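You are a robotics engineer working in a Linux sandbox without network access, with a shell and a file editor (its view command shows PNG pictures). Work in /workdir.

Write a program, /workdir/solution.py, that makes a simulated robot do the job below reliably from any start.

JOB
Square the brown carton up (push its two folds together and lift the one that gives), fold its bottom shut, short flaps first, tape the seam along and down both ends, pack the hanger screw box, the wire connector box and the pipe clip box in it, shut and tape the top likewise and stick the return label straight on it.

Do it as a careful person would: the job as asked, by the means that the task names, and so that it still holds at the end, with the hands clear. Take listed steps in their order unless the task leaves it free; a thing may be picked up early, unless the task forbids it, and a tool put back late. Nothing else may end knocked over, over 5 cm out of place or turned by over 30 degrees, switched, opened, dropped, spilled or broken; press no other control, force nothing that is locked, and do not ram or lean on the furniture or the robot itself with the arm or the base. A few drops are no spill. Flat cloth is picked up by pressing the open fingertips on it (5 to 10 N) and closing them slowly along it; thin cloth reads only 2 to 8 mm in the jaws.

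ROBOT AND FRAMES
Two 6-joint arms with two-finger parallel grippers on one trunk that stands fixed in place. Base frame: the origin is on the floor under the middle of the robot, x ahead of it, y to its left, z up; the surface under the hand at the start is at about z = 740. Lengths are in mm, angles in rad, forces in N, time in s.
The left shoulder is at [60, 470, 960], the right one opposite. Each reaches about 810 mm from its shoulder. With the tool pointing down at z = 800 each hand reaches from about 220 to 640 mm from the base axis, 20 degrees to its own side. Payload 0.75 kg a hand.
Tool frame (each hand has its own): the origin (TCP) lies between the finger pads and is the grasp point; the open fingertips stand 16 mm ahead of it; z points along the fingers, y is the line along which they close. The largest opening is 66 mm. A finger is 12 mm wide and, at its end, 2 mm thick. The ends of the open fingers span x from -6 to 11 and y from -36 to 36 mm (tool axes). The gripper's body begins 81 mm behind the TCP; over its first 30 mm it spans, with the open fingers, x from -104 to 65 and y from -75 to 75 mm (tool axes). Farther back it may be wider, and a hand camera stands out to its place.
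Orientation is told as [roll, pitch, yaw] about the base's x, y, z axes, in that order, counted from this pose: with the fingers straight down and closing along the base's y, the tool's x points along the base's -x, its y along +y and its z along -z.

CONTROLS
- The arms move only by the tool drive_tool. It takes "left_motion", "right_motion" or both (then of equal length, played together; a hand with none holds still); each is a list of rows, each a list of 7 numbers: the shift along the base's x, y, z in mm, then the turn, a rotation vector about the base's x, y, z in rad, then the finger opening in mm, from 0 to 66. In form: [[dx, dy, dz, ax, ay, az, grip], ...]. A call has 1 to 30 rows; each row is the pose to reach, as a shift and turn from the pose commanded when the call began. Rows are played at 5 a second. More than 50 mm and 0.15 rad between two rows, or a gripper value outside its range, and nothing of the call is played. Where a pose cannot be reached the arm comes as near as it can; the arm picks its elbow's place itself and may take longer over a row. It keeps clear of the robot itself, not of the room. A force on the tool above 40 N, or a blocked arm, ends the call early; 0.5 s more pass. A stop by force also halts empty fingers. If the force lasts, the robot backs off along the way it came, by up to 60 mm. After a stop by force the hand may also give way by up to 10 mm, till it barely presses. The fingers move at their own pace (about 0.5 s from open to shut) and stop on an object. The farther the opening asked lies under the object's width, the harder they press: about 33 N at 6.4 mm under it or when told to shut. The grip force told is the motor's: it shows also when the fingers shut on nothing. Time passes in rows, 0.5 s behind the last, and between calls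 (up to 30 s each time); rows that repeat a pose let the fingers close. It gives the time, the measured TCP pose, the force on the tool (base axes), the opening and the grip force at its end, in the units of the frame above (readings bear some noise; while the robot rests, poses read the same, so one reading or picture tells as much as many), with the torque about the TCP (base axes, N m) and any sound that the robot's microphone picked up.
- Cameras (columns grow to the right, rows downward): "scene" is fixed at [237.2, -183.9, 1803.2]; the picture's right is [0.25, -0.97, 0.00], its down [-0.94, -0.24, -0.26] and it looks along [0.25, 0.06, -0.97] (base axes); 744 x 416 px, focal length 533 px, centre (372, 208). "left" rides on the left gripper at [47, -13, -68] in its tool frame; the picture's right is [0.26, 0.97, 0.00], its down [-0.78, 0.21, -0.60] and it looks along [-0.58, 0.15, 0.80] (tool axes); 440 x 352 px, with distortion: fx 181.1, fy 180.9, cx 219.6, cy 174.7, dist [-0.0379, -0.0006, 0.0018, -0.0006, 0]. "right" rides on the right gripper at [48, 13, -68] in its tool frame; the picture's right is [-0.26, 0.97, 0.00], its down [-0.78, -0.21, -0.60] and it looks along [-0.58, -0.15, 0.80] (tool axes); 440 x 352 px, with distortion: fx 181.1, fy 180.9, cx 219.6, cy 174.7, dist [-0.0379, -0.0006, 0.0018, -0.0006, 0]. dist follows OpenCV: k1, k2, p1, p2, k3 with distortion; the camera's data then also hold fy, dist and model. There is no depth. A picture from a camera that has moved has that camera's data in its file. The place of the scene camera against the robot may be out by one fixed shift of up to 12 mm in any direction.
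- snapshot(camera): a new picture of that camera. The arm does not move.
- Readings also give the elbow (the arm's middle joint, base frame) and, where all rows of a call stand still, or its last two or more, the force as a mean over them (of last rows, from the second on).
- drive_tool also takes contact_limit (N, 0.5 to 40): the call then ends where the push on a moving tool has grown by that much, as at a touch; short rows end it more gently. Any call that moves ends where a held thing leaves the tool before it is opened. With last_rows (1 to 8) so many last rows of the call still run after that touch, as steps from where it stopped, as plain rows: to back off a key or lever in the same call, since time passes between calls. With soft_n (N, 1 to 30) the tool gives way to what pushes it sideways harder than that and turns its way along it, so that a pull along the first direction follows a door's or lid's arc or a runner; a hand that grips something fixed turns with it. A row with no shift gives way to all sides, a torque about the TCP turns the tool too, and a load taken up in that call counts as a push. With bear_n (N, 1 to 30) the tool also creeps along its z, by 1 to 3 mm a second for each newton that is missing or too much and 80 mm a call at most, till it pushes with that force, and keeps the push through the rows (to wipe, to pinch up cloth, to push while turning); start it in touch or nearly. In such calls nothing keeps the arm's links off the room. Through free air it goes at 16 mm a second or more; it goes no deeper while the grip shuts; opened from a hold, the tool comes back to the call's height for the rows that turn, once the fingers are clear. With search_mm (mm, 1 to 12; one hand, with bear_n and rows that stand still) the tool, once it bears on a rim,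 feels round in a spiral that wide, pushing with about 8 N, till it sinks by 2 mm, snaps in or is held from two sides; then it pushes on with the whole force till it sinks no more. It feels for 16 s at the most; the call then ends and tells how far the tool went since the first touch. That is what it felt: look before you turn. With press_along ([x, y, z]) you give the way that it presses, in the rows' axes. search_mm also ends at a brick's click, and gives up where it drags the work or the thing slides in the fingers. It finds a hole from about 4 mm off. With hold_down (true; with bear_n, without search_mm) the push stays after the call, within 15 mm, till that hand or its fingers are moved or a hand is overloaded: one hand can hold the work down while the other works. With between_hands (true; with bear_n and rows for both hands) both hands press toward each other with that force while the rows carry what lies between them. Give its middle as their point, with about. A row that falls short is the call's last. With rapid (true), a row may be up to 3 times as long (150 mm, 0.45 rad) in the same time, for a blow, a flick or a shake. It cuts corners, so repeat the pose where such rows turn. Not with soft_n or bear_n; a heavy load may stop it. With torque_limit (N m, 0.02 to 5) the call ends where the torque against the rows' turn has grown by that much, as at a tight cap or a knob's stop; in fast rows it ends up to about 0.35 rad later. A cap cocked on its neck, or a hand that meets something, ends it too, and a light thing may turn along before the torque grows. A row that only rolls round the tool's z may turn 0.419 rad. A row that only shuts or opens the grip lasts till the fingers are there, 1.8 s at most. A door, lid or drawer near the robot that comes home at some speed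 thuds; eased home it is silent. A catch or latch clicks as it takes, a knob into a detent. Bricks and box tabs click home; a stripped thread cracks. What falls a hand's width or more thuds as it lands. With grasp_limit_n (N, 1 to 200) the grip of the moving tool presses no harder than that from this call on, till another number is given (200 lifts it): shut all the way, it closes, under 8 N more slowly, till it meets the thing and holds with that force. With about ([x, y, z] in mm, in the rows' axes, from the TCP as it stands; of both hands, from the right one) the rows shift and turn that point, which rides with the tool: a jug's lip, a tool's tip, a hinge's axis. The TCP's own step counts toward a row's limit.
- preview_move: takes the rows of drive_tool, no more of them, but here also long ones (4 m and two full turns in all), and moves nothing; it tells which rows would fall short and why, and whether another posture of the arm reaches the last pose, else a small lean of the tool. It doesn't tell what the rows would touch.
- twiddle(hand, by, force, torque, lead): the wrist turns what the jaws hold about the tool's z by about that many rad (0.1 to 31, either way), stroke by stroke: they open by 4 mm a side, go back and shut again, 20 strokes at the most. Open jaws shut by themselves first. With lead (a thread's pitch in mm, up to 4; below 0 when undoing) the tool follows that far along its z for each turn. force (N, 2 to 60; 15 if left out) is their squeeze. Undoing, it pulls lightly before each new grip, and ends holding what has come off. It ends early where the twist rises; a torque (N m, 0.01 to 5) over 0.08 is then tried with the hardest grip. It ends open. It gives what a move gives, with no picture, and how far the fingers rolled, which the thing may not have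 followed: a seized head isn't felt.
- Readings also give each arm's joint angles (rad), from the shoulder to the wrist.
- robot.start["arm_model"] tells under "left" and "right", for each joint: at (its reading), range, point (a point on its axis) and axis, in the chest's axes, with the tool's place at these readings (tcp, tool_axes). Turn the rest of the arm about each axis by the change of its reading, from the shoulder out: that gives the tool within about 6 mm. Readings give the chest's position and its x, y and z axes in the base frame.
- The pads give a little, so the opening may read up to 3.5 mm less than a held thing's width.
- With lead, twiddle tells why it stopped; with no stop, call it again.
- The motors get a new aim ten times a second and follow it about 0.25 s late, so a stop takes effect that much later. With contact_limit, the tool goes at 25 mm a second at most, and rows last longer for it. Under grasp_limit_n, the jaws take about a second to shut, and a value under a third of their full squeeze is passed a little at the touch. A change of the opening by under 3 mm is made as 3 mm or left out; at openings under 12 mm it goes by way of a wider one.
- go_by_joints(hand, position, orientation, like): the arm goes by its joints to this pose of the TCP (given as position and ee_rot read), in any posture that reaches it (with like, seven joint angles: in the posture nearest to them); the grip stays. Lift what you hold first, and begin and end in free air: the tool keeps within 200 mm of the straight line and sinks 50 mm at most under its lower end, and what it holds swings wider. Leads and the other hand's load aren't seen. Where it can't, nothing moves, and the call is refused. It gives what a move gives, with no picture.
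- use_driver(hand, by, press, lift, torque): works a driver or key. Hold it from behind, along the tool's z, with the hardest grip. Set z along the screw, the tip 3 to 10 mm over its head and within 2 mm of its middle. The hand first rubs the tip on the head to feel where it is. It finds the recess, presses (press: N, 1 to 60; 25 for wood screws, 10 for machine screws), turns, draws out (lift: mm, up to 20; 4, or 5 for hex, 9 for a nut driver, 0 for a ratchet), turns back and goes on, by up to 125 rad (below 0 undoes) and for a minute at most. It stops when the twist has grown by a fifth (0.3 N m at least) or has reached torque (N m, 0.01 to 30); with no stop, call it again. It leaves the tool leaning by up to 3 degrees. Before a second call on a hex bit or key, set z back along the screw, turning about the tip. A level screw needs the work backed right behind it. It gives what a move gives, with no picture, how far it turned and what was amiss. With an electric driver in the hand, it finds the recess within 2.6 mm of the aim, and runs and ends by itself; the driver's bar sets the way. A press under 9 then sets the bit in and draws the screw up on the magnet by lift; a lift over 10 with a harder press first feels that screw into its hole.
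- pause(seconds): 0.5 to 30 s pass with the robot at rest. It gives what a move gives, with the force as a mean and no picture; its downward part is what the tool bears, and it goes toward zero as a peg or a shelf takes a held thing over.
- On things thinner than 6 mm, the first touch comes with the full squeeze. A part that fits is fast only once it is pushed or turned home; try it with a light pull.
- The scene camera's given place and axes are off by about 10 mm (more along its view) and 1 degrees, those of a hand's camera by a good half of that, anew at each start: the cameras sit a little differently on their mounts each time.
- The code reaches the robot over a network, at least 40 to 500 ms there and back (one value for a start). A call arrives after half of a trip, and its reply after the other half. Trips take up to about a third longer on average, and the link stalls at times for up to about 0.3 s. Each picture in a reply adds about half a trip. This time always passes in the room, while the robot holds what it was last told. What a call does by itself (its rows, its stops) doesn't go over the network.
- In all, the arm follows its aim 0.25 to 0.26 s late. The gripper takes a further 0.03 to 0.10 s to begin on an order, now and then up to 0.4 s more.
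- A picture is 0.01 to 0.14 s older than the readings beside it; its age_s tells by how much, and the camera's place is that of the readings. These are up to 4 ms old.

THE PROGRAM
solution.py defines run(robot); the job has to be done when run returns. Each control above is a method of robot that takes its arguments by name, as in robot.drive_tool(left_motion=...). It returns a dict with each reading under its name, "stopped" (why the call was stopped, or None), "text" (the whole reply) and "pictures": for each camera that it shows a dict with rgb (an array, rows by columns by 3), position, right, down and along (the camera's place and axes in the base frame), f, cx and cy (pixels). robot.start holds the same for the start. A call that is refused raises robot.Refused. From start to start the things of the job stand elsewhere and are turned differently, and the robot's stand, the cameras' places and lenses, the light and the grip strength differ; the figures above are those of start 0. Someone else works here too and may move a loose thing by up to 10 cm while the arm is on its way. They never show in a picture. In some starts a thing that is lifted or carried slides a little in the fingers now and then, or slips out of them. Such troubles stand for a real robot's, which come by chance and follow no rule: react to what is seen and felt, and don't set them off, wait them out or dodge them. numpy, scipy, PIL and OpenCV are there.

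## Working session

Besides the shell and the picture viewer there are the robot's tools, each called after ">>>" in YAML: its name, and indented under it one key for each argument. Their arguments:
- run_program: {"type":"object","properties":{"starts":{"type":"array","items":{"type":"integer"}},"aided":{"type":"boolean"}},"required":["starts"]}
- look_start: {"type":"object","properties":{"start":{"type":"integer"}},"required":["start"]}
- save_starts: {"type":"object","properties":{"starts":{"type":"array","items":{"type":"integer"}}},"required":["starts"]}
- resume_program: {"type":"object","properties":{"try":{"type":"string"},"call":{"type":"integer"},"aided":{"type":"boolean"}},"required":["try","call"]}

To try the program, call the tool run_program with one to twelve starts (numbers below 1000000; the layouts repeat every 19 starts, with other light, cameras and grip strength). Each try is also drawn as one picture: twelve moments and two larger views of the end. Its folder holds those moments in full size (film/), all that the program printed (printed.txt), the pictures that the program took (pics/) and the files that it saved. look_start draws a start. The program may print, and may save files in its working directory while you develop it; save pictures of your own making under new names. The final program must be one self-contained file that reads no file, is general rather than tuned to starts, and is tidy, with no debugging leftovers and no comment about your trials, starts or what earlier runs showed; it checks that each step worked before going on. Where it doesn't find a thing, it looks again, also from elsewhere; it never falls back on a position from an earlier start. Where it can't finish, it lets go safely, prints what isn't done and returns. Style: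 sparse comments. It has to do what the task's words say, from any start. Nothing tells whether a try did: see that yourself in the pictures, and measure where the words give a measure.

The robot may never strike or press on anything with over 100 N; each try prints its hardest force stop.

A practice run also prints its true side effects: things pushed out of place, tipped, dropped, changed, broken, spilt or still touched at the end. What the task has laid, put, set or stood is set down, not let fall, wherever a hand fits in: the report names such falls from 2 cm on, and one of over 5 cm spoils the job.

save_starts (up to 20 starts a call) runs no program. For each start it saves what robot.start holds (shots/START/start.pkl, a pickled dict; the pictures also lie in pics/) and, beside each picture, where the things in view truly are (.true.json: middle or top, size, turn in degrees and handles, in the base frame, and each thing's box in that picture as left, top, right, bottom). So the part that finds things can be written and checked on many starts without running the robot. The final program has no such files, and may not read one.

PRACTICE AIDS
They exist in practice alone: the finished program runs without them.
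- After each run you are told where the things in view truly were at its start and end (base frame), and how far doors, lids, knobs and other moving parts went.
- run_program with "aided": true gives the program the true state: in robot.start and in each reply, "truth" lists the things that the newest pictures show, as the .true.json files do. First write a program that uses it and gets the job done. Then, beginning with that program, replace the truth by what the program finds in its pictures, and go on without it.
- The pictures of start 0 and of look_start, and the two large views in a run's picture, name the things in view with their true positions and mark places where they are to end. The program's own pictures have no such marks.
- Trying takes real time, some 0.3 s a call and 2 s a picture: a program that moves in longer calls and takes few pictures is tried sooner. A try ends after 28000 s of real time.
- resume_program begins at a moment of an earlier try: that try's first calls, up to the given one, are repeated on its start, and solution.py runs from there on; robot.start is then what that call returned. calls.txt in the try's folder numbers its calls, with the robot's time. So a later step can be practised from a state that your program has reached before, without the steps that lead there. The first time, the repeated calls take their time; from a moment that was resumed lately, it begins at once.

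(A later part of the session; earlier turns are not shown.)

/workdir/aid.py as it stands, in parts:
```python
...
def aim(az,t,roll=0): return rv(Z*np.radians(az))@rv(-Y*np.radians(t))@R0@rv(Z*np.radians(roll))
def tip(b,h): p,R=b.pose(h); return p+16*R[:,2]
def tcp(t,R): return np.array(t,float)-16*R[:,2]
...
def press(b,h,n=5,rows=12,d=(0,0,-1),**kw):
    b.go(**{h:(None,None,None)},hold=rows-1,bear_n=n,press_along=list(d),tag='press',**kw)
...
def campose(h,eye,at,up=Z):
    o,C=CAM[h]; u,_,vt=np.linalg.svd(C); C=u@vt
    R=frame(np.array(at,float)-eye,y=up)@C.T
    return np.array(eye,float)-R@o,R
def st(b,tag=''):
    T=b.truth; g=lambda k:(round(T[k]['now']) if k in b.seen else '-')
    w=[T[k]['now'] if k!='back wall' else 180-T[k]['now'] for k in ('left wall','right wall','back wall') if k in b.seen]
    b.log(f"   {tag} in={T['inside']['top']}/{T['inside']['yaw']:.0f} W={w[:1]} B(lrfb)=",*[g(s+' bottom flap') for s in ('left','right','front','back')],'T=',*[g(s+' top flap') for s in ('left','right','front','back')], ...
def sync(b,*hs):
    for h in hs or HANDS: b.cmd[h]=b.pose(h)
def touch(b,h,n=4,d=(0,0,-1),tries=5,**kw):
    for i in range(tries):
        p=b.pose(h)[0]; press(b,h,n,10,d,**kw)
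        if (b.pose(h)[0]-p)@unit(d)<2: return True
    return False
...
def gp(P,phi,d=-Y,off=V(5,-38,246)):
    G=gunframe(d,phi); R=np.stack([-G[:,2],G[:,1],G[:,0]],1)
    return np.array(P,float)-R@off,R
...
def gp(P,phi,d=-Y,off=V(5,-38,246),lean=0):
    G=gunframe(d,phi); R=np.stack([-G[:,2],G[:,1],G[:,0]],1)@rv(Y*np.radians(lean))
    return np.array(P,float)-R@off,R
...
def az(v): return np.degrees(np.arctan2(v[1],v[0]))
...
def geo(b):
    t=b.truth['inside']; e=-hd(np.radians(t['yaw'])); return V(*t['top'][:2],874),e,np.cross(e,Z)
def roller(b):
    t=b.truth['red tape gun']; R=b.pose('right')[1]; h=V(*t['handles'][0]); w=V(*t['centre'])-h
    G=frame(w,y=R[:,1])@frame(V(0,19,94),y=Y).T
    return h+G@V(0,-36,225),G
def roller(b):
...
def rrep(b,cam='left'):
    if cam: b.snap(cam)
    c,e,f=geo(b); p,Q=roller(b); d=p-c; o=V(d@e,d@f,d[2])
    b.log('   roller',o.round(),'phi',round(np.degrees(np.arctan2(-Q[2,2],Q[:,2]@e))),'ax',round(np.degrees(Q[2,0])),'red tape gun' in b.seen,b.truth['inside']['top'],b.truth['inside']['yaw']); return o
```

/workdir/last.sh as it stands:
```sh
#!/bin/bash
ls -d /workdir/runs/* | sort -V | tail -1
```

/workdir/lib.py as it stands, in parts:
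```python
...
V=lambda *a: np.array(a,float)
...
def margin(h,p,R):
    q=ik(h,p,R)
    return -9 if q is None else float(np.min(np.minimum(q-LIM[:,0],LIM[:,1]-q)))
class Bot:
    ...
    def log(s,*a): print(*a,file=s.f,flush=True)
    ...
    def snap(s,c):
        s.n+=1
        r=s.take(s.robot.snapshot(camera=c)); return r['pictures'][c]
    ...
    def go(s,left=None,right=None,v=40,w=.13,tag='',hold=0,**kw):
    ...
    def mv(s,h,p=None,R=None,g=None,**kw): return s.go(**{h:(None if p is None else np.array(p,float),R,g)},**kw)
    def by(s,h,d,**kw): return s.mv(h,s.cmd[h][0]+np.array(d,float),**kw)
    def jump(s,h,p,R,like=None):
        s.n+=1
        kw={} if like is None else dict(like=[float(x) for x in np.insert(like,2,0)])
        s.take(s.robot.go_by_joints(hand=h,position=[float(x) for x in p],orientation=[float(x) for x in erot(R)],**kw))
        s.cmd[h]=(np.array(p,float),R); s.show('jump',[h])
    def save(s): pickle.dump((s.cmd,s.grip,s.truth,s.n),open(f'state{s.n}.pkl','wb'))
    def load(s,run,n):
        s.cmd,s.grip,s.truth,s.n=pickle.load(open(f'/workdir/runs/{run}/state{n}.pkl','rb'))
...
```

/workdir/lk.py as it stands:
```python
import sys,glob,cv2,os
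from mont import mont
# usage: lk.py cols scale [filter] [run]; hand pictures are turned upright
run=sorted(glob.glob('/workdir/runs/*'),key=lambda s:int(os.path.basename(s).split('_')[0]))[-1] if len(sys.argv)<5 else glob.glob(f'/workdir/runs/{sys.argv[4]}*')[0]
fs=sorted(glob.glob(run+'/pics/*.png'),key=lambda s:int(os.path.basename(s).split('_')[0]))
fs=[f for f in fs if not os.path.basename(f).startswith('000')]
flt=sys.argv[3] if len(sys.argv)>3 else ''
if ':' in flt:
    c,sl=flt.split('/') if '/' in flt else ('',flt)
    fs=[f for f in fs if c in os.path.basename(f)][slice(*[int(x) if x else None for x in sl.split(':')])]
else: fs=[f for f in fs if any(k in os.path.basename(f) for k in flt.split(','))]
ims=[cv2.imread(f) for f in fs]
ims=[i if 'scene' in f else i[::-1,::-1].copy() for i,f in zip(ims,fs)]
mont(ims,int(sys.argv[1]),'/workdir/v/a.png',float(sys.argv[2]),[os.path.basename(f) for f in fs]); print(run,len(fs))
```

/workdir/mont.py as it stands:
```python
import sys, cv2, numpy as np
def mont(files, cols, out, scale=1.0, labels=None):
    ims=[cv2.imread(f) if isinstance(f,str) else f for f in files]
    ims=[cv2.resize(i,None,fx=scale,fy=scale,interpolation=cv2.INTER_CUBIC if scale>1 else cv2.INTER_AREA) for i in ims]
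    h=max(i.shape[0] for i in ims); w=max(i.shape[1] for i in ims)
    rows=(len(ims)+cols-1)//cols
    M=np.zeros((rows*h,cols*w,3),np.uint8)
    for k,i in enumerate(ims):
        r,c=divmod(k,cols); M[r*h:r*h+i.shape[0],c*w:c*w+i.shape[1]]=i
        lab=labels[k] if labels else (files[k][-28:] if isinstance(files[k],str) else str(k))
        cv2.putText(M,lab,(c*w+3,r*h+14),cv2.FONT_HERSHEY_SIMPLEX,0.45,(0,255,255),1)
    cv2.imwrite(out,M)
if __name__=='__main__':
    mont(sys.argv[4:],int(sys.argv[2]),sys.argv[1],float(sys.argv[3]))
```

View /workdir/v/a.png

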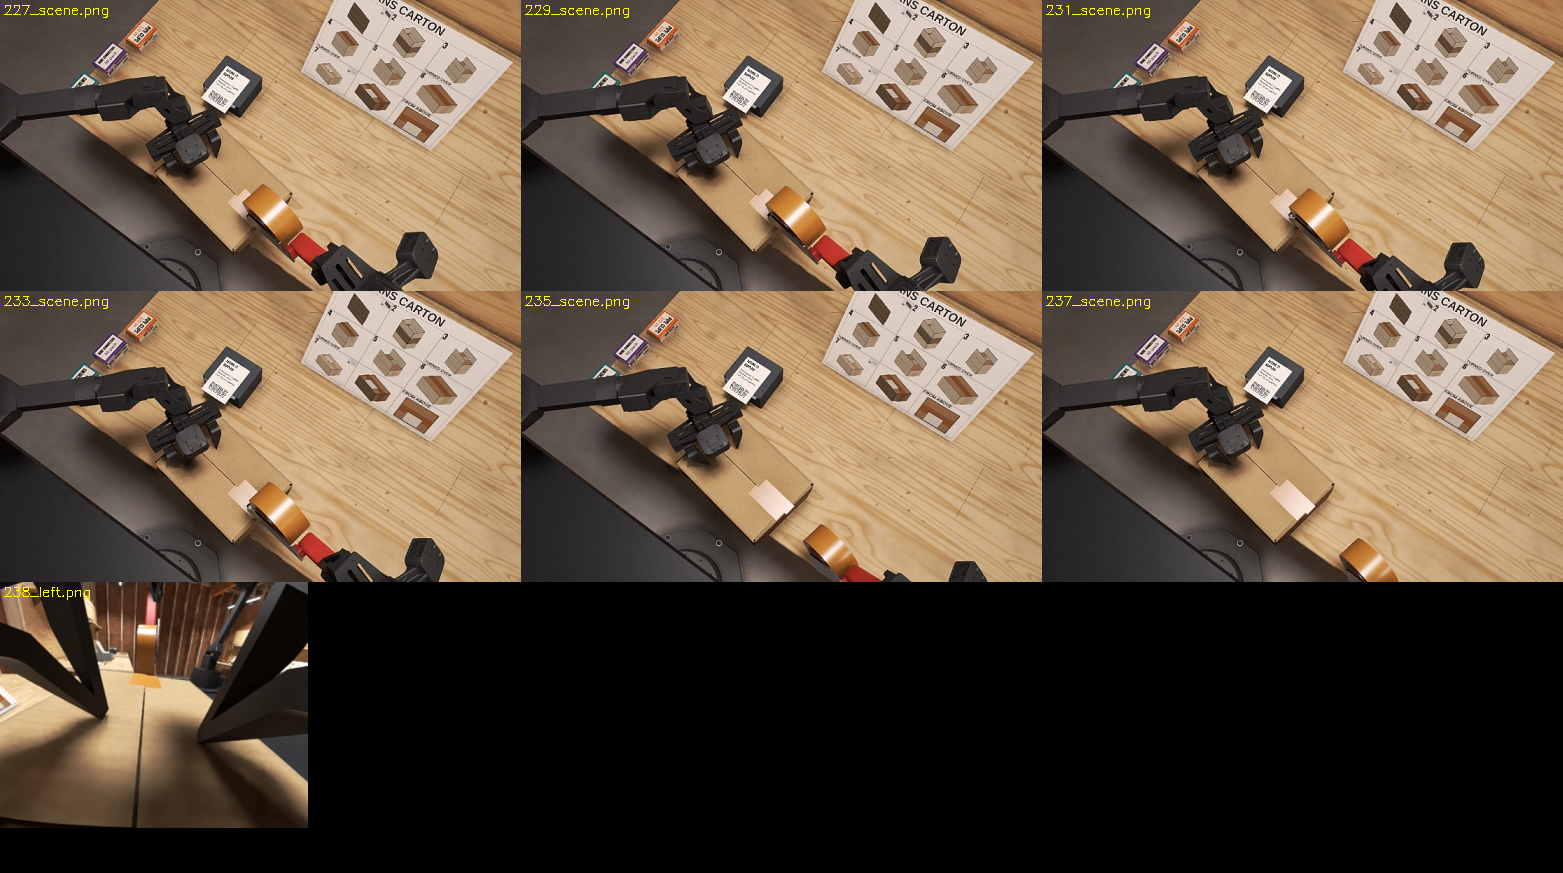

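```bash
cd /workdir; sed -i 's/return h+G@V(0,-36,225),G/return h+G@V(0,-31,230),G/' aid.py; tail -3 runs/035_start5/calls.txt; cat > exp.py <<'E'
from aid import *
def run(robot):
    b=Bot(robot); b.load('035_start5',187); b.n=192; sync(b); h='right'
    c,e,f=geo(b)
    b.by('left',Z*50,v=10); b.snap('scene'); st(b); c,e,f=geo(b)
    R=aim(az(f)-10,45); t=c-f*72+Z*75
    b.jump('left',tcp(t+Z*20-f*10,R),R); b.mv('left',tcp(t,R)); touch(b,'left',6); press(b,'left',12,8,hold_down=True); b.snap('left'); st(b)
    c,e,f=geo(b); off=V(3,-35,245)
    G=lambda s,z,phi:gp(c+e*s+Z*z,phi,-e,off)
    b.go(right=[G(-260,110,55),G(150,105,52),G(160,60,57)],v=30,w=.08); o=rrep(b,'scene')
    b.by(h,-f*o[1]+Z*(15-o[2]),v=10); o=rrep(b); b.save()
    for i in range(5):
        b.by(h,-e*8-f*o[1]*.5,v=4); o=rrep(b,None)
    rrep(b); b.save()
    for i in range(6):
        b.by(h,Z*10,v=4); o=rrep(b,None)
    rrep(b); rrep(b,'scene'); b.save()
E
```

```text
190 355.0 s drive_tool
191 355.1 s snapshot
192 355.3 s snapshot
```

>>> resume_program:
  try: "035_start5"
  call: 192
  aided: true

```text
start 5: the program ran to its end; ended at 389 s after 26 calls; force stops 1, the hardest at 45 N; side effects: rt carton front bottom is still touched; rt gun is still touched; picture: runs/036_start5/film.png
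truly, at the start (base frame, mm): hanger screw box middle [398.0, 162.0, 760.0], turned 84.0 degrees; brown carton inside top [475.0, -165.0, 828.0], turned -90.0 degrees; wire connector box middle [503.0, 227.0, 760.0], turned -74.0 degrees; pipe clip box middle [512.0, 92.0, 758.0], turned 139.0 degrees; return label middle [620.0, 80.0, 815.0], turned -90.0 degrees; brown carton left bottom flap middle [430.0, -130.0, 749.0], turned to 0.0 degrees (shut 90.0, open 0.0); brown carton front bottom flap middle [426.0, -165.0, 742.0], turned to 0.0 degrees (shut 90.0, open 0.0); brown carton left wall middle [520.0, -130.0, 749.0], turned to 2.0 degrees (shut 90.0, open 0.0); brown carton back bottom flap middle [426.0, -335.0, 752.0], turned to 0.0 degrees (shut 90.0, open 0.0); brown carton back wall middle [520.0, -335.0, 752.0], turned to 178.0 degrees (shut 90.0, open 0.0); brown carton left top flap middle [610.0, -130.0, 749.0], turned to 0.0 degrees (shut 90.0, open 0.0); brown carton front top flap middle [614.0, -165.0, 742.0], turned to 0.0 degrees (shut 90.0, open 0.0); label feeder middle [646.0, 80.0, 777.0], turned -90.0 degrees; brown carton back top flap middle [614.0, -335.0, 752.0], turned to 0.0 degrees (shut 90.0, open 0.0)
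truly, at the end (base frame, mm): brown carton middle [271.0, -131.0, 870.0], turned -84.0 degrees; hanger screw box middle [400.0, 419.0, 760.0], turned 0.0 degrees; brown carton inside top [355.0, -123.0, 918.0], turned -84.0 degrees; wire connector box middle [527.0, 419.0, 760.0], turned 0.0 degrees; pipe clip box middle [638.0, 399.0, 758.0], turned 179.0 degrees; return label middle [620.0, 80.0, 815.0], turned -90.0 degrees; brown carton left bottom flap middle [347.0, -48.0, 918.0], turned to 92.8 degrees (shut 90.0, open 0.0); brown carton front bottom flap middle [312.0, -127.0, 922.0], turned to 90.3 degrees (shut 90.0, open 0.0); brown carton back bottom flap middle [399.0, -125.0, 926.0], turned to 90.3 degrees (shut 90.0, open 0.0); red tape gun middle [342.0, -68.0, 1164.0], turned 89.0 degrees; brown carton right bottom flap middle [365.0, -204.0, 919.0], turned to 91.7 degrees (shut 90.0, open 0.0); brown carton back wall middle [444.0, -121.0, 877.0], turned to 92.3 degrees (shut 90.0, open 0.0); brown carton right wall middle [369.0, -247.0, 874.0], turned to 87.7 degrees (shut 90.0, open 0.0); label feeder middle [646.0, 80.0, 777.0], turned -90.0 degrees
truly, parts that move: brown carton left bottom flap turns from 90 (shut) to 0 (open) degrees: 0 at the start, 0 to 92.8 on the way, 92.8 at the end; brown carton front bottom flap turns from 90 (shut) to 0 (open) degrees: 0 at the start, 0 to 90.4 on the way, 90.3 at the end; brown carton left wall turns from 90 (shut) to 0 (open) degrees: 2 at the start, 2 to 2 on the way, 2 at the end; brown carton back bottom flap turns from 90 (shut) to 0 (open) degrees: 0 at the start, 0 to 90.3 on the way, 90.3 at the end; brown carton back wall turns from 90 (shut) to 0 (open) degrees: 178 at the start, 92.3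 to 178 on the way, 92.3 at the end; brown carton left top flap turns from 90 (shut) to 0 (open) degrees: 0 at the start, 0 to 0 on the way, 0 at the end; brown carton front top flap turns from 90 (shut) to 0 (open) degrees: 0 at the start, -6.6 to 0 on the way, -2.2 at the end; brown carton back top flap turns from 90 (shut) to 0 (open) degrees: 0 at the start, 0 to 0 on the way, 0 at the end
```

```bash
cd /workdir; cat $(./last.sh)/log.txt | cut -c1-250; python3 lk.py 3 0.7 -7:
```

```text
#193  L p [423   0 984] e [ 0.   -0.52 -2.  ] lag [-15 -15  16] F [-14  14  -5] g 66.0 0
    in=[397.0, -77.0, 919.0]/-98 W=[87.7] B(lrfb)= 93 92 90 90 T= - 1 - - bw [465.0, -214.0, 876.0]
#195 jump L p [305 -61 957] e [ 0.05 -0.76 -0.34] lag [ 0 -1 23] F [  4 -17  -1] g 66.0 0
#196  L p [313 -63 954] e [ 0.01 -0.78 -0.32] lag [2 0 6] F [ 0 -2  3] g 66.0 0
#197 press L p [314 -64 941] e [ 0.01 -0.79 -0.32] lag [1 1 0] F [-1 -4 10] g 66.0 0
#198 press L p [314 -64 941] e [ 0.01 -0.79 -0.32] lag [1 1 0] F [ 0 -2  8] g 66.0 0
#199 press L p [316 -68 941] e [ 0.01 -0.81 -0.33] lag [-1  4  0] F [ 0 -4 14] g 66.0 0
    in=[353.0, -125.0, 918.0]/-83 W=[87.7] B(lrfb)= 93 92 90 90 T= - 2 - - bw [454.0, -241.0, 878.0]
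#201  R p [ 366  -96 1204] e [ 0.64 -0.11  0.09] lag [-17  26 -45] F [-12 -25  18] g 31.4 33
   roller [76. 14. 70.] phi 72 ax 0 True [354.0, -122.0, 918.0] -84.0
#203  R p [ 370  -94 1192] e [ 0.62 -0.12  0.1 ] lag [0 0 0] F [-2 -7  1] g 32.0 32
   !! stopped in row 2 (right hand): the force on the tool passed its limit at 45 N (the readings are 
   roller [76. 18. 71.] phi 70 ax 0 True [354.0, -122.0, 918.0] -84.0
#205  R p [ 376 -112 1189] e [ 0.6  -0.13  0.09] lag [-14   8   3] F [16  6 10] g 26.2 33
   roller [76. 18. 71.] phi 67 ax 0 True [355.0, -121.0, 918.0] -84.0
#206  R p [ 371 -121 1189] e [ 0.6  -0.14  0.09] lag [-16   9   4] F [16  5 10] g 24.0 33
   roller [77. 13. 73.] phi 64 ax 0 True [355.0, -121.0, 918.0] -84.0
#207  R p [ 364 -128 1190] e [ 0.6  -0.14  0.09] lag [-15   7   2] F [15  7  9] g 22.8 33
   roller [78. 12. 76.] phi 63 ax -1 True [352.0, -123.0, 919.0] -84.0
#208  R p [ 355 -132 1189] e [ 0.61 -0.12  0.09] lag [-12   3   3] F [14  8  6] g 22.8 34
   roller [76. 10. 77.] phi 62 ax -2 True [352.0, -123.0, 919.0] -84.0
#209  R p [ 346 -138 1191] e [ 0.62 -0.11  0.09] lag [-7 -1  2] F [12  8  4] g 22.6 33
   roller [76.  7. 80.] phi 62 ax -4 True [355.0, -123.0, 918.0] -84.0
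   roller [76.  7. 80.] phi 62 ax -4 True [355.0, -123.0, 918.0] -84.0
#211  R p [ 343 -138 1202] e [ 0.62 -0.11  0.09] lag [-3  0  1] F [ -5  -4 -13] g 22.6 33
   roller [77.  3. 92.] phi 61 ax -4 True [355.0, -123.0, 918.0] -84.0
#212  R p [ 340 -140 1216] e [ 0.63 -0.12  0.09] lag [ 0  2 -4] F [ -9  -7 -15] g 22.6 33
   roller [ 77.   4. 106.] phi 61 ax -5 True [355.0, -123.0, 918.0] -84.0
#213  R p [ 340 -139 1228] e [ 0.63 -0.11  0.09] lag [ 0  1 -5] F [-10  -8 -16] g 22.6 33
   roller [ 79.   1. 118.] phi 61 ax -4 True [355.0, -123.0, 918.0] -84.0
#214  R p [ 339 -138 1237] e [ 0.63 -0.11  0.09] lag [ 1  0 -5] F [-10  -8 -18] g 22.6 33
   roller [ 78.   3. 128.] phi 61 ax -5 True [355.0, -123.0, 918.0] -84.0
#215  R p [ 341 -137 1247] e [ 0.63 -0.11  0.09] lag [-1 -1 -4] F [-10  -8 -17] g 22.6 33
   roller [ 81.   3. 138.] phi 60 ax -4 True [355.0, -123.0, 918.0] -84.0
#216  R p [ 340 -137 1257] e [ 0.63 -0.11  0.09] lag [-1 -1 -5] F [-11  -9 -18] g 22.6 33
   roller [ 81.   3. 148.] phi 61 ax -4 True [355.0, -123.0, 918.0] -84.0
   roller [ 81.   3. 148.] phi 61 ax -4 True [355.0, -123.0, 918.0] -84.0
   roller [ 81.   3. 148.] phi 61 ax -4 True [355.0, -123.0, 918.0] -84.0
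/workdir/runs/036_start5 7
```

View /workdir/v/a.png

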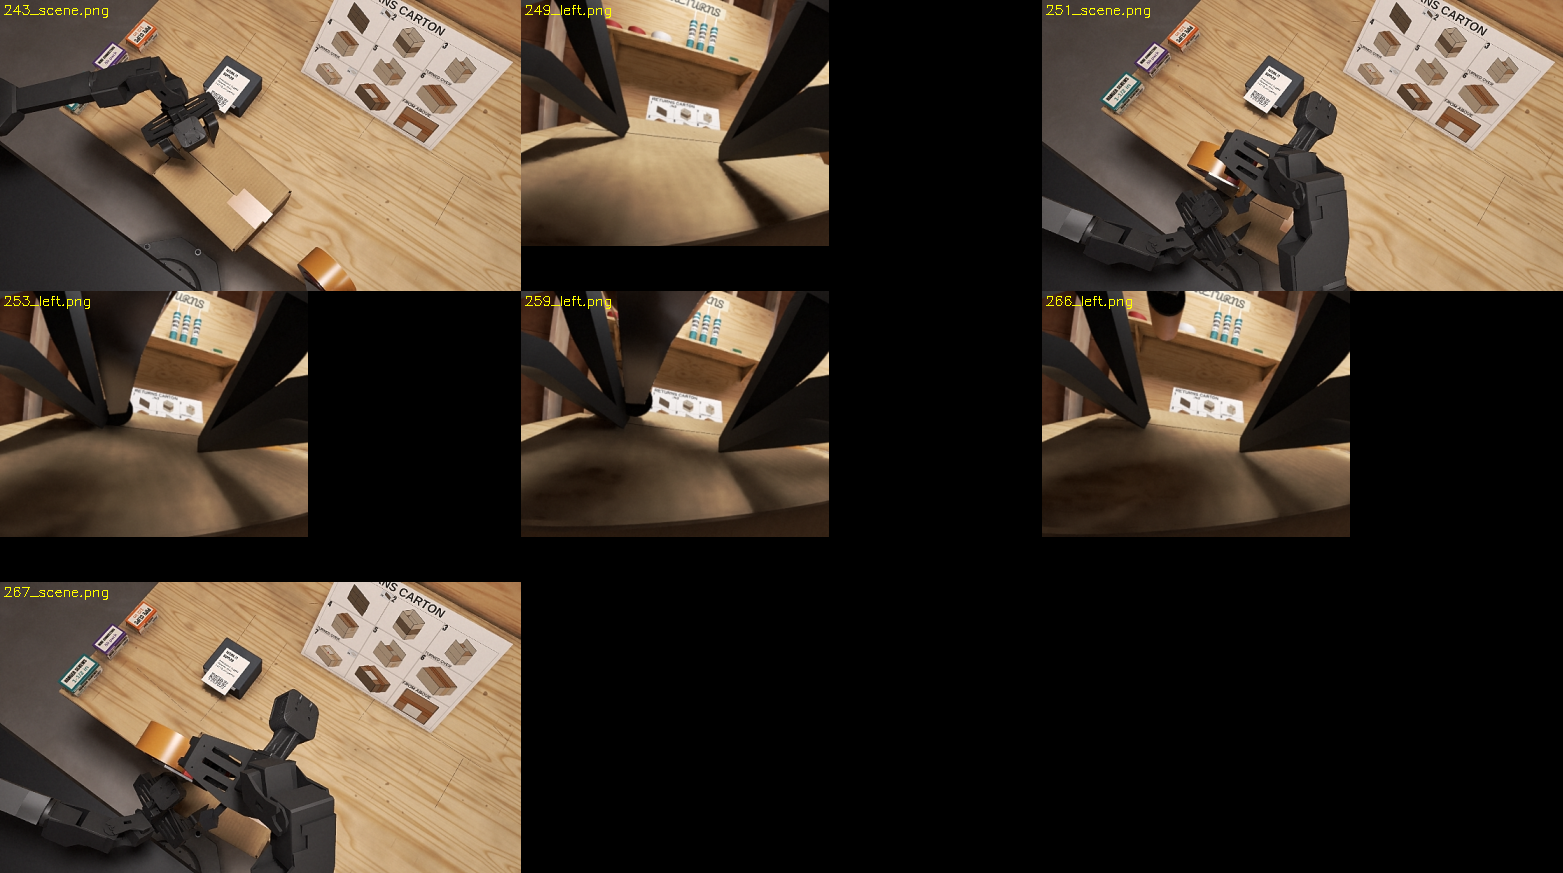

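```bash
cd /workdir; cat > exp.py <<'E'
from aid import *
def run(robot):
    b=Bot(robot); b.load('035_start5',187); b.n=194; sync(b); h='right'
    b.snap('scene'); c,e,f=geo(b)
    R=aim(az(f)-10,45); t=c-f*76+Z*80-e*20
    b.go(left=[(b.cmd['left'][0]+Z*30,None),(tcp(t+Z*50,R),R),(tcp(t,R),R)]); touch(b,'left',6); press(b,'left',12,8,hold_down=True); b.snap('left'); st(b)
    c,e,f=geo(b); off=V(3,-35,245); b.log('left',(tip(b,'left')-c)@e,(tip(b,'left')-c)@f)
    G=lambda s,z,phi:gp(c+e*s+Z*z,phi,-e,off)
    p,R=G(-260,110,55); q,Q=G(170,115,50)
    b.go(right=[(p+f*50,R),(q+f*50,Q),(q,Q),G(170,60,57)],v=30,w=.08); o=rrep(b,'scene')
    b.by(h,-f*o[1]+Z*(15-o[2]),v=10); o=rrep(b); b.save()
    for i in range(5):
        b.by(h,-e*8-f*o[1]*.5,v=4); o=rrep(b,None)
    rrep(b); b.save()
    for i in range(6):
        b.by(h,Z*10,v=4); o=rrep(b,None)
    rrep(b); rrep(b,'scene'); b.save()
E
```

```text
(no output)
```

>>> resume_program:
  try: "036_start5"
  call: 194
  aided: true

```text
start 5: the program ran to its end; ended at 391 s after 24 calls; force stops 0; side effects: rt carton front bottom is still touched; rt gun is still touched; picture: runs/037_start5/film.png
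truly, at the start (base frame, mm): hanger screw box middle [398.0, 162.0, 760.0], turned 84.0 degrees; brown carton inside top [475.0, -165.0, 828.0], turned -90.0 degrees; wire connector box middle [503.0, 227.0, 760.0], turned -74.0 degrees; pipe clip box middle [512.0, 92.0, 758.0], turned 139.0 degrees; return label middle [620.0, 80.0, 815.0], turned -90.0 degrees; brown carton left bottom flap middle [430.0, -130.0, 749.0], turned to 0.0 degrees (shut 90.0, open 0.0); brown carton front bottom flap middle [426.0, -165.0, 742.0], turned to 0.0 degrees (shut 90.0, open 0.0); brown carton left wall middle [520.0, -130.0, 749.0], turned to 2.0 degrees (shut 90.0, open 0.0); brown carton back bottom flap middle [426.0, -335.0, 752.0], turned to 0.0 degrees (shut 90.0, open 0.0); brown carton back wall middle [520.0, -335.0, 752.0], turned to 178.0 degrees (shut 90.0, open 0.0); brown carton left top flap middle [610.0, -130.0, 749.0], turned to 0.0 degrees (shut 90.0, open 0.0); brown carton front top flap middle [614.0, -165.0, 742.0], turned to 0.0 degrees (shut 90.0, open 0.0); label feeder middle [646.0, 80.0, 777.0], turned -90.0 degrees; brown carton back top flap middle [614.0, -335.0, 752.0], turned to 0.0 degrees (shut 90.0, open 0.0)
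truly, at the end (base frame, mm): brown carton middle [306.0, -83.0, 870.0], turned -98.0 degrees; hanger screw box middle [400.0, 419.0, 760.0], turned 0.0 degrees; brown carton inside top [388.0, -95.0, 920.0], turned -98.0 degrees; wire connector box middle [527.0, 419.0, 760.0], turned 0.0 degrees; pipe clip box middle [638.0, 399.0, 758.0], turned 179.0 degrees; return label middle [620.0, 80.0, 815.0], turned -90.0 degrees; brown carton front bottom flap middle [345.0, -89.0, 923.0], turned to 90.3 degrees (shut 90.0, open 0.0); brown carton right bottom flap middle [378.0, -177.0, 920.0], turned to 91.7 degrees (shut 90.0, open 0.0); brown carton left bottom flap middle [398.0, -21.0, 921.0], turned to 92.8 degrees (shut 90.0, open 0.0); brown carton back bottom flap middle [430.0, -108.0, 928.0], turned to 90.2 degrees (shut 90.0, open 0.0); red tape gun middle [407.0, -13.0, 1096.0], turned 82.0 degrees; brown carton right wall middle [373.0, -219.0, 874.0], turned to 87.7 degrees (shut 90.0, open 0.0); brown carton left wall middle [409.0, 22.0, 877.0], turned to 87.7 degrees (shut 90.0, open 0.0); brown carton back wall middle [476.0, -114.0, 880.0], turned to 92.3 degrees (shut 90.0, open 0.0); label feeder middle [646.0, 80.0, 777.0], turned -90.0 degrees
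truly, parts that move: brown carton left bottom flap turns from 90 (shut) to 0 (open) degrees: 0 at the start, 0 to 92.8 on the way, 92.8 at the end; brown carton front bottom flap turns from 90 (shut) to 0 (open) degrees: 0 at the start, 0 to 90.3 on the way, 90.3 at the end; brown carton left wall turns from 90 (shut) to 0 (open) degrees: 2 at the start, 2 to 87.7 on the way, 87.7 at the end; brown carton back bottom flap turns from 90 (shut) to 0 (open) degrees: 0 at the start, 0 to 90.3 on the way, 90.2 at the end; brown carton back wall turns from 90 (shut) to 0 (open) degrees: 178 at the start, 92.3 to 178 on the way, 92.3 at the end; brown carton left top flap turns from 90 (shut) to 0 (open) degrees: 0 at the start, 0 to 0 on the way, 0 at the end; brown carton front top flap turns from 90 (shut) to 0 (open) degrees: 0 at the start, -6.6 to 0 on the way, -1.8 at the end; brown carton back top flap turns from 90 (shut) to 0 (open) degrees: 0 at the start, 0 to 0 on the way, 0 at the end
```

```bash
cd /workdir; cat $(./last.sh)/log.txt | cut -c1-250; python3 lk.py 3 0.7 -6:
```

```text
#196  L p [306 -85 971] e [ 0.03 -0.78 -0.33] lag [ 2  2 -6] F [ 0 -3  4] g 66.0 0
#197 press L p [306 -85 941] e [ 0.03 -0.78 -0.33] lag [2 2 0] F [ 0 -1  4] g 66.0 0
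#198 press L p [308 -86 940] e [ 0.04 -0.8  -0.36] lag [0 4 0] F [ 0 -1  8] g 66.0 0
#199 press L p [310 -88 940] e [ 0.05 -0.81 -0.38] lag [-1  5  0] F [ 0 -5 15] g 66.0 0
    in=[395.0, -77.0, 920.0]/-98 W=[87.7] B(lrfb)= 93 92 90 90 T= - 1 -2 - bw [463.0, -214.0, 878.0]
left -24.75458256201531 -71.57396400454438
#201  R p [ 456  -69 1188] e [ 0.68  0.   -0.15] lag [0 0 0] F [ 2  1 -3] g 21.6 33
   !!  {'right hand out of reach, approached as far as the arm can': 'row 18 (row 18: the arm is stretched; short by 27.0 mm and 0.0 rad)'}
   roller [145.  63.  78.] phi 53 ax 1 True [395.0, -77.0, 920.0] -98.0
#203  R p [ 393  -59 1122] e [ 0.67  0.01 -0.14] lag [ 1 -1  3] F [14 14  5] g 21.6 33
   roller [149.  -1.  14.] phi 53 ax 1 True [393.0, -79.0, 920.0] -98.0
#205  R p [ 389  -63 1122] e [ 0.67  0.01 -0.14] lag [ 4 -5  3] F [14 14  3] g 21.6 33
   roller [148.  -1.  15.] phi 53 ax 1 True [391.0, -82.0, 921.0] -98.0
#206  R p [ 388  -70 1122] e [ 0.67  0.01 -0.14] lag [ 4 -6  3] F [14 14  2] g 21.6 33
   roller [148.  -0.  15.] phi 53 ax 1 True [389.0, -88.0, 920.0] -98.0
#207  R p [ 386  -78 1123] e [ 0.68  0.01 -0.13] lag [ 5 -6  2] F [14 15  3] g 21.6 33
   roller [147.  -1.  18.] phi 53 ax 1 True [388.0, -91.0, 920.0] -98.0
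#208  R p [ 385  -85 1124] e [ 0.68  0.01 -0.13] lag [ 6 -7  1] F [14 15  3] g 21.6 33
   roller [147.  -0.  21.] phi 51 ax 0 True [388.0, -94.0, 919.0] -98.0
#209  R p [ 385  -92 1126] e [ 0.68  0.01 -0.13] lag [ 5 -8 -1] F [13 14  1] g 21.6 33
   roller [145.   1.  22.] phi 52 ax 1 True [387.0, -100.0, 919.0] -98.0
   roller [145.   1.  22.] phi 52 ax 1 True [387.0, -100.0, 919.0] -98.0
#211  R p [ 384  -96 1131] e [ 0.68  0.01 -0.13] lag [ 5 -4  4] F [  0   2 -10] g 21.6 33
   roller [143.  -0.  28.] phi 51 ax 1 True [386.0, -100.0, 919.0] -98.0
#212  R p [ 386  -99 1144] e [ 0.68  0.   -0.14] lag [ 4 -1  1] F [ -5  -2 -11] g 21.6 33
   roller [136.   4.  40.] phi 52 ax 0 True [387.0, -99.0, 919.0] -98.0
#213  R p [ 386 -101 1158] e [ 0.68 -0.   -0.14] lag [ 4  1 -3] F [ -9  -6 -13] g 21.6 33
   roller [133.   6.  54.] phi 52 ax 0 True [387.0, -98.0, 919.0] -98.0
#214  R p [ 386 -101 1171] e [ 0.68 -0.01 -0.14] lag [ 4  1 -6] F [-11  -9 -14] g 21.6 33
   roller [129.   7.  66.] phi 52 ax 0 True [388.0, -96.0, 920.0] -98.0
#215  R p [ 385 -101 1180] e [ 0.68 -0.01 -0.14] lag [ 4  1 -5] F [-11  -9 -14] g 21.6 33
   roller [129.   7.  75.] phi 52 ax 0 True [388.0, -96.0, 920.0] -98.0
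#216  R p [ 387 -101 1190] e [ 0.68 -0.01 -0.14] lag [ 3  1 -5] F [-12  -9 -15] g 21.6 32
   roller [130.   8.  85.] phi 52 ax 0 True [388.0, -96.0, 920.0] -98.0
   roller [129.   8.  85.] phi 52 ax 0 True [388.0, -95.0, 920.0] -98.0
   roller [129.   8.  85.] phi 52 ax 0 True [388.0, -95.0, 920.0] -98.0
/workdir/runs/037_start5 6
```

View /workdir/v/a.png

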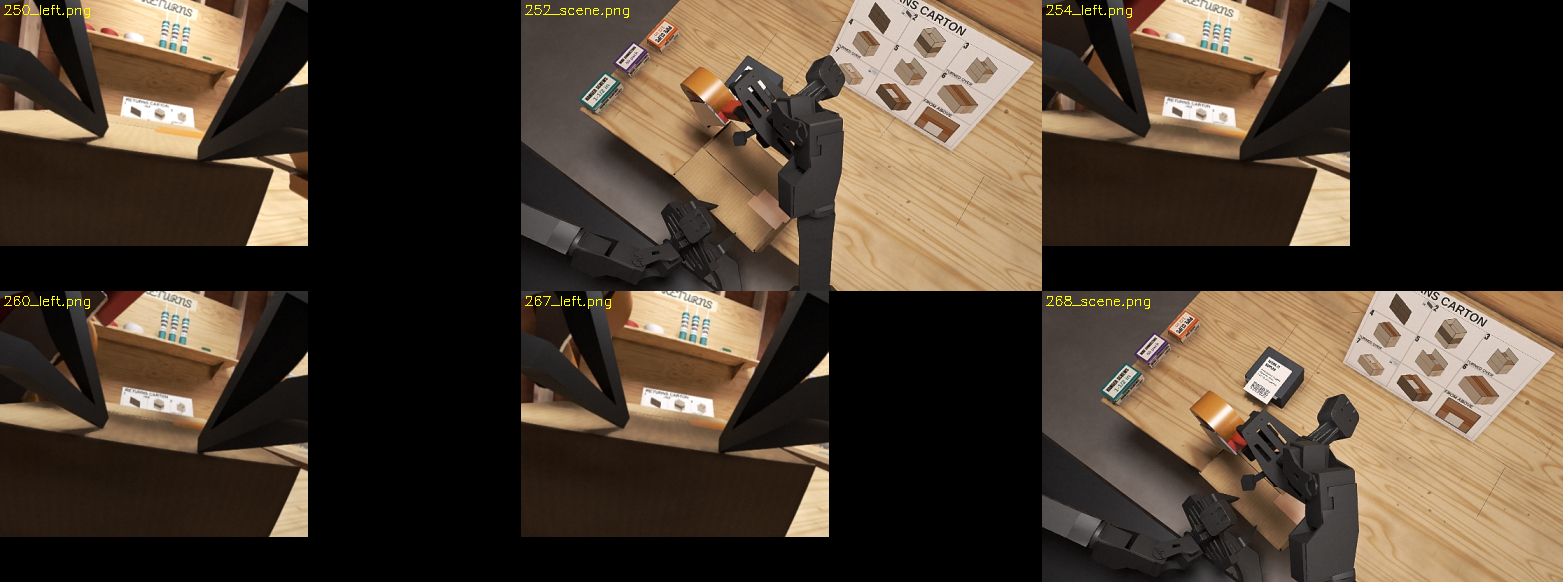

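```bash
cd /workdir; tail -1 runs/037_start5/calls.txt; cat > exp.py <<'E'
from aid import *
def run(robot):
    b=Bot(robot); b.load('037_start5',218); h='right'
    c,e,f=geo(b); o=rrep(b,None)
    b.by(h,e*(95-o[0])-f*o[1],v=10); touch(b,h,5); o=rrep(b,None)
    for i in range(9):
        if o[0]<-95: break
        b.by(h,-e*min(45,o[0]+105)-f*o[1],v=5,bear_n=6,press_along=[0,0,-1]); o=rrep(b,None)
    b.save()
    for s,z in ((-120,66),(-130,62),(-135,54),(-132,44),(-130,34),(-130,24),(-130,14),(-130,4),(-130,-6),(-130,-16)):
        b.by(h,e*np.clip(s-o[0],-12,5)+Z*np.clip(z-o[2],-10,3)-f*o[1]*.5,v=3); o=rrep(b,None)
    b.save(); b.snap('scene')
    b.by(h,-e*40,v=8); rrep(b,'scene'); b.by(h,-e*60+Z*40,v=8); rrep(b,'scene'); b.snap('left')
E
```

```text
218 390.5 s snapshot
```

>>> resume_program:
  try: "037_start5"
  call: 218
  aided: true

```text
start 5: the program ran to its end; ended at 433 s after 25 calls; force stops 0; side effects: rt carton front bottom is still touched; rt gun is still touched; picture: runs/038_start5/film.png
truly, at the start (base frame, mm): hanger screw box middle [398.0, 162.0, 760.0], turned 84.0 degrees; brown carton inside top [475.0, -165.0, 828.0], turned -90.0 degrees; wire connector box middle [503.0, 227.0, 760.0], turned -74.0 degrees; pipe clip box middle [512.0, 92.0, 758.0], turned 139.0 degrees; return label middle [620.0, 80.0, 815.0], turned -90.0 degrees; brown carton left bottom flap middle [430.0, -130.0, 749.0], turned to 0.0 degrees (shut 90.0, open 0.0); brown carton front bottom flap middle [426.0, -165.0, 742.0], turned to 0.0 degrees (shut 90.0, open 0.0); brown carton left wall middle [520.0, -130.0, 749.0], turned to 2.0 degrees (shut 90.0, open 0.0); brown carton back bottom flap middle [426.0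, -335.0, 752.0], turned to 0.0 degrees (shut 90.0, open 0.0); brown carton back wall middle [520.0, -335.0, 752.0], turned to 178.0 degrees (shut 90.0, open 0.0); brown carton left top flap middle [610.0, -130.0, 749.0], turned to 0.0 degrees (shut 90.0, open 0.0); brown carton front top flap middle [614.0, -165.0, 742.0], turned to 0.0 degrees (shut 90.0, open 0.0); label feeder middle [646.0, 80.0, 777.0], turned -90.0 degrees; brown carton back top flap middle [614.0, -335.0, 752.0], turned to 0.0 degrees (shut 90.0, open 0.0)
truly, at the end (base frame, mm): brown carton middle [308.0, -76.0, 871.0], turned -98.0 degrees; hanger screw box middle [400.0, 419.0, 760.0], turned 0.0 degrees; brown carton inside top [391.0, -89.0, 920.0], turned -98.0 degrees; wire connector box middle [527.0, 419.0, 760.0], turned 0.0 degrees; pipe clip box middle [638.0, 399.0, 758.0], turned 179.0 degrees; return label middle [620.0, 80.0, 815.0], turned -90.0 degrees; brown carton front bottom flap middle [348.0, -82.0, 924.0], turned to 90.3 degrees (shut 90.0, open 0.0); brown carton right bottom flap middle [381.0, -170.0, 920.0], turned to 91.7 degrees (shut 90.0, open 0.0); brown carton left bottom flap middle [400.0, -14.0, 921.0], turned to 92.8 degrees (shut 90.0, open 0.0); brown carton back bottom flap middle [433.0, -101.0, 928.0], turned to 90.3 degrees (shut 90.0, open 0.0); brown carton right wall middle [375.0, -212.0, 875.0], turned to 87.7 degrees (shut 90.0, open 0.0); brown carton front top flap middle [311.0, -76.0, 777.0], turned to -2.5 degrees (shut 90.0, open 0.0); red tape gun middle [330.0, -458.0, 969.0], turned 80.0 degrees; brown carton left wall middle [411.0, 29.0, 877.0], turned to 87.7 degrees (shut 90.0, open 0.0); brown carton back wall middle [478.0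, -108.0, 880.0], turned to 92.3 degrees (shut 90.0, open 0.0); brown carton right top flap middle [381.0, -206.0, 785.0], turned to 8.3 degrees (shut 90.0, open 0.0)
truly, parts that move: brown carton left bottom flap turns from 90 (shut) to 0 (open) degrees: 0 at the start, 0 to 92.8 on the way, 92.8 at the end; brown carton front bottom flap turns from 90 (shut) to 0 (open) degrees: 0 at the start, 0 to 90.3 on the way, 90.3 at the end; brown carton left wall turns from 90 (shut) to 0 (open) degrees: 2 at the start, 2 to 87.7 on the way, 87.7 at the end; brown carton back bottom flap turns from 90 (shut) to 0 (open) degrees: 0 at the start, 0 to 90.3 on the way, 90.3 at the end; brown carton back wall turns from 90 (shut) to 0 (open) degrees: 178 at the start, 92.3 to 178 on the way, 92.3 at the end; brown carton left top flap turns from 90 (shut) to 0 (open) degrees: 0 at the start, 0 to 0 on the way, 0 at the end; brown carton front top flap turns from 90 (shut) to 0 (open) degrees: 0 at the start, -6.6 to 0 on the way, -2.5 at the end; brown carton back top flap turns from 90 (shut) to 0 (open) degrees: 0 at the start, 0 to 0 on the way, 0 at the end
```

```bash
cd /workdir; cat $(./last.sh)/log.txt | cut -c1-250; python3 lk.py 2 0.9 -4:
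```

```text
   roller [129.   8.  85.] phi 52 ax 0 True [388.0, -95.0, 920.0] -98.0
#219  R p [ 380 -131 1184] e [ 0.67  0.01 -0.14] lag [-2 -1  1] F [14 10  6] g 21.6 33
#220 press R p [ 377 -132 1175] e [ 0.69 -0.01 -0.14] lag [0 0 0] F [12  8  8] g 21.6 33
   !!  {'heard': 'rip'}
#221 press R p [ 377 -132 1174] e [ 0.69 -0.01 -0.14] lag [ 0 -1  0] F [10  7  8] g 21.6 33
   roller [98. -3. 71.] phi 52 ax 0 True [393.0, -94.0, 919.0] -98.0
#222  R p [ 373 -175 1168] e [ 0.71 -0.02 -0.13] lag [ 2 -3  0] F [10  7  5] g 21.6 33
   !!  {'heard': 'rip'}
   roller [63. -1. 71.] phi 49 ax -1 True [393.0, -94.0, 919.0] -98.0
#223  R p [ 365 -219 1148] e [ 0.72 -0.02 -0.13] lag [ 4 -2  0] F [8 4 7] g 22.6 34
   !!  {'heard': 'rip'}
   roller [42.  1. 70.] phi 43 ax -2 True [393.0, -94.0, 919.0] -98.0
#224  R p [ 358 -261 1139] e [ 0.74 -0.03 -0.13] lag [ 4 -5  0] F [6 4 9] g 23.0 33
   !!  {'heard': 'rip, rip'}
   roller [10.  1. 70.] phi 40 ax -2 True [393.0, -94.0, 919.0] -98.0
#225  R p [ 351 -304 1134] e [ 0.75 -0.04 -0.13] lag [ 3 -7  0] F [ 6  4 10] g 23.2 33
   !!  {'heard': 'rip, rip'}
   roller [-29.   1.  69.] phi 39 ax -2 True [392.0, -95.0, 919.0] -98.0
#226  R p [ 344 -349 1128] e [ 0.75 -0.04 -0.13] lag [ 2 -6  0] F [ 7  2 10] g 24.0 34
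   !!  {'heard': 'rip'}
   roller [-71.   1.  68.] phi 38 ax -2 True [392.0, -95.0, 919.0] -98.0
#227  R p [ 339 -383 1124] e [ 0.75 -0.04 -0.13] lag [ 2 -6  0] F [ 7  2 10] g 24.6 33
   !!  {'heard': 'rip'}
   roller [-103.   -0.   67.] phi 37 ax -2 True [392.0, -95.0, 919.0] -98.0
#228  R p [ 337 -396 1124] e [ 0.75 -0.04 -0.13] lag [ 2 -5 -1] F [2 2 8] g 24.6 33
   !!  {'heard': 'rip'}
   roller [-113.    2.   68.] phi 37 ax -3 True [392.0, -95.0, 919.0] -98.0
#229  R p [ 334 -408 1118] e [ 0.75 -0.04 -0.13] lag [ 2 -5 -1] F [ 2  0 11] g 25.6 33
   roller [-121.    2.   68.] phi 35 ax -3 True [392.0, -95.0, 919.0] -98.0
#230  R p [ 332 -418 1109] e [ 0.75 -0.05 -0.13] lag [ 2 -6 -3] F [2 2 9] g 27.2 33
   roller [-125.    1.   68.] phi 33 ax -3 True [392.0, -95.0, 919.0] -98.0
#231  R p [ 330 -426 1100] e [ 0.76 -0.05 -0.13] lag [ 3 -5 -3] F [ 0  0 10] g 29.0 33
   roller [-126.   -1.   67.] phi 31 ax -3 True [392.0, -95.0, 919.0] -98.0
#232  R p [ 329 -431 1090] e [ 0.76 -0.04 -0.13] lag [ 3 -4 -3] F [ 0 -2 14] g 31.2 33
   roller [-124.    1.   67.] phi 28 ax -4 True [392.0, -95.0, 919.0] -98.0
#233  R p [ 328 -436 1080] e [ 0.76 -0.05 -0.13] lag [ 3 -4 -3] F [ 1 -2 13] g 33.2 33
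   roller [-125.    1.   66.] phi 26 ax -3 True [392.0, -95.0, 919.0] -98.0
#234  R p [ 328 -442 1070] e [ 0.76 -0.04 -0.14] lag [ 2 -3 -4] F [ 0 -3 13] g 35.2 33
   roller [-123.    2.   67.] phi 23 ax -3 True [392.0, -95.0, 919.0] -98.0
#235  R p [ 326 -449 1060] e [ 0.76 -0.04 -0.14] lag [ 1 -3 -3] F [ 1 -3 12] g 37.2 33
   roller [-123.    3.   69.] phi 20 ax -4 True [392.0, -95.0, 919.0] -98.0
#236  R p [ 324 -455 1049] e [ 0.75 -0.04 -0.14] lag [ 1 -4 -3] F [ 1 -2 11] g 38.8 33
   roller [-124.    1.   66.] phi 18 ax -4 True [392.0, -95.0, 919.0] -98.0
#237  R p [ 323 -461 1039] e [ 0.75 -0.04 -0.14] lag [ 2 -3 -2] F [ 1 -1 11] g 40.4 33
   roller [-125.    1.   66.] phi 16 ax -4 True [392.0, -95.0, 919.0] -98.0
#239  R p [ 310 -506 1024] e [ 0.71 -0.   -0.14] lag [ 8  2 12] F [-6  5 -9] g 21.6 33
   !!  {'heard': 'snap'}
   roller [-261.   -8.  -81.] phi 49 ax -1 True [391.0, -89.0, 920.0] -98.0
#241  R p [ 303 -566 1065] e [ 0.71 -0.   -0.15] lag [ 7  2 12] F [-5  7 -9] g 21.6 33
   roller [-320.   -6.  -39.] phi 49 ax -1 True [391.0, -89.0, 920.0] -98.0
/workdir/runs/038_start5 4
```

View /workdir/v/a.png

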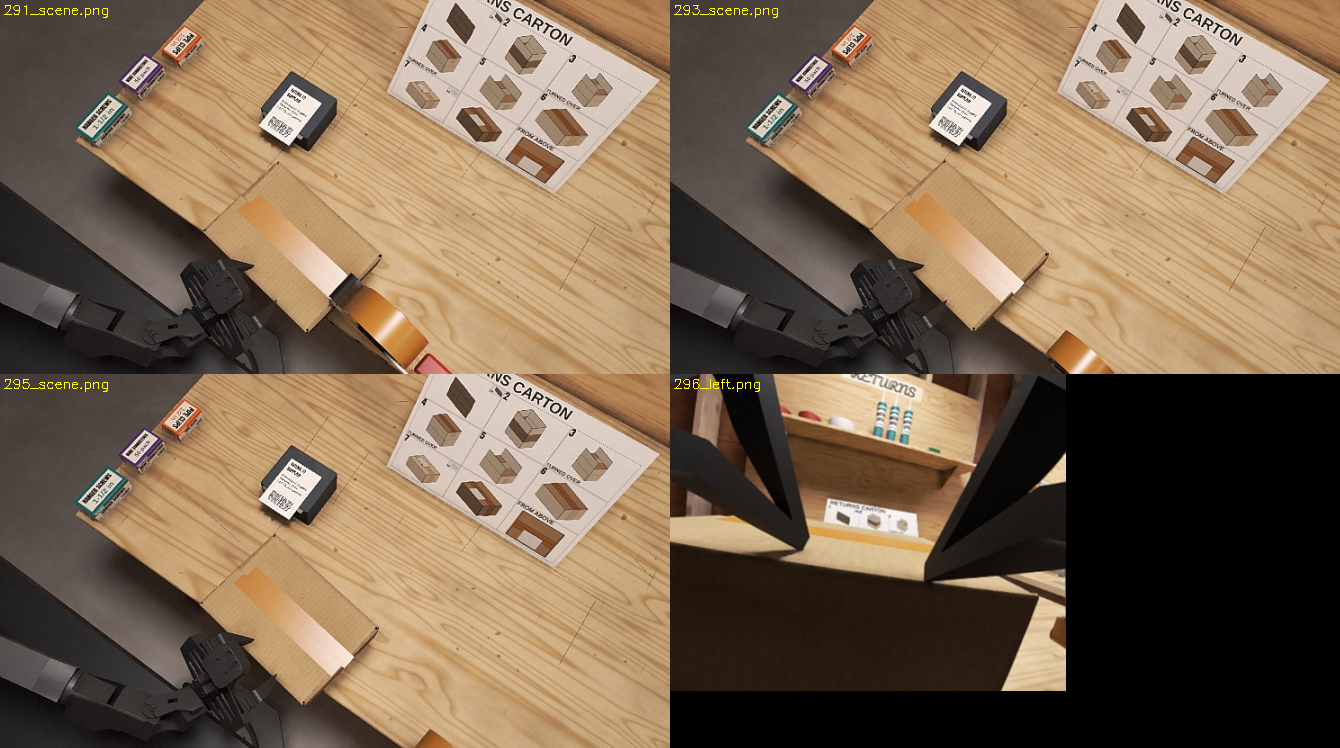

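```bash
cd /workdir; tail -1 runs/038_start5/calls.txt; cat > exp.py <<'E'
from aid import *
def run(robot):
    b=Bot(robot); b.load('038_start5',237); b.n=243; sync(b); h='right'
    c,e,f=geo(b)
    b.by('left',Z*60-f*10)
    p,R=campose('left',c-e*95-f*120+Z*110,c-e*150+Z*0+f*20)
    b.log(margin('left',p,R))
    R=aim(-60,45); b.mv('left',c-e*120-f*40+Z*110,R); b.snap('left')
    off=V(3,-35,245)
    p,R=gp(c-e*190+f*110+Z*0,35,-e,off); b.mv(h,p,R,v=25,w=.08); b.snap(h)
    p,R=gp(c-e*190-f*70+Z*0,35,-e,off); b.mv(h,p,R,v=25,w=.08); b.snap(h); b.snap('scene')
E
```

```text
243 433.1 s snapshot
```

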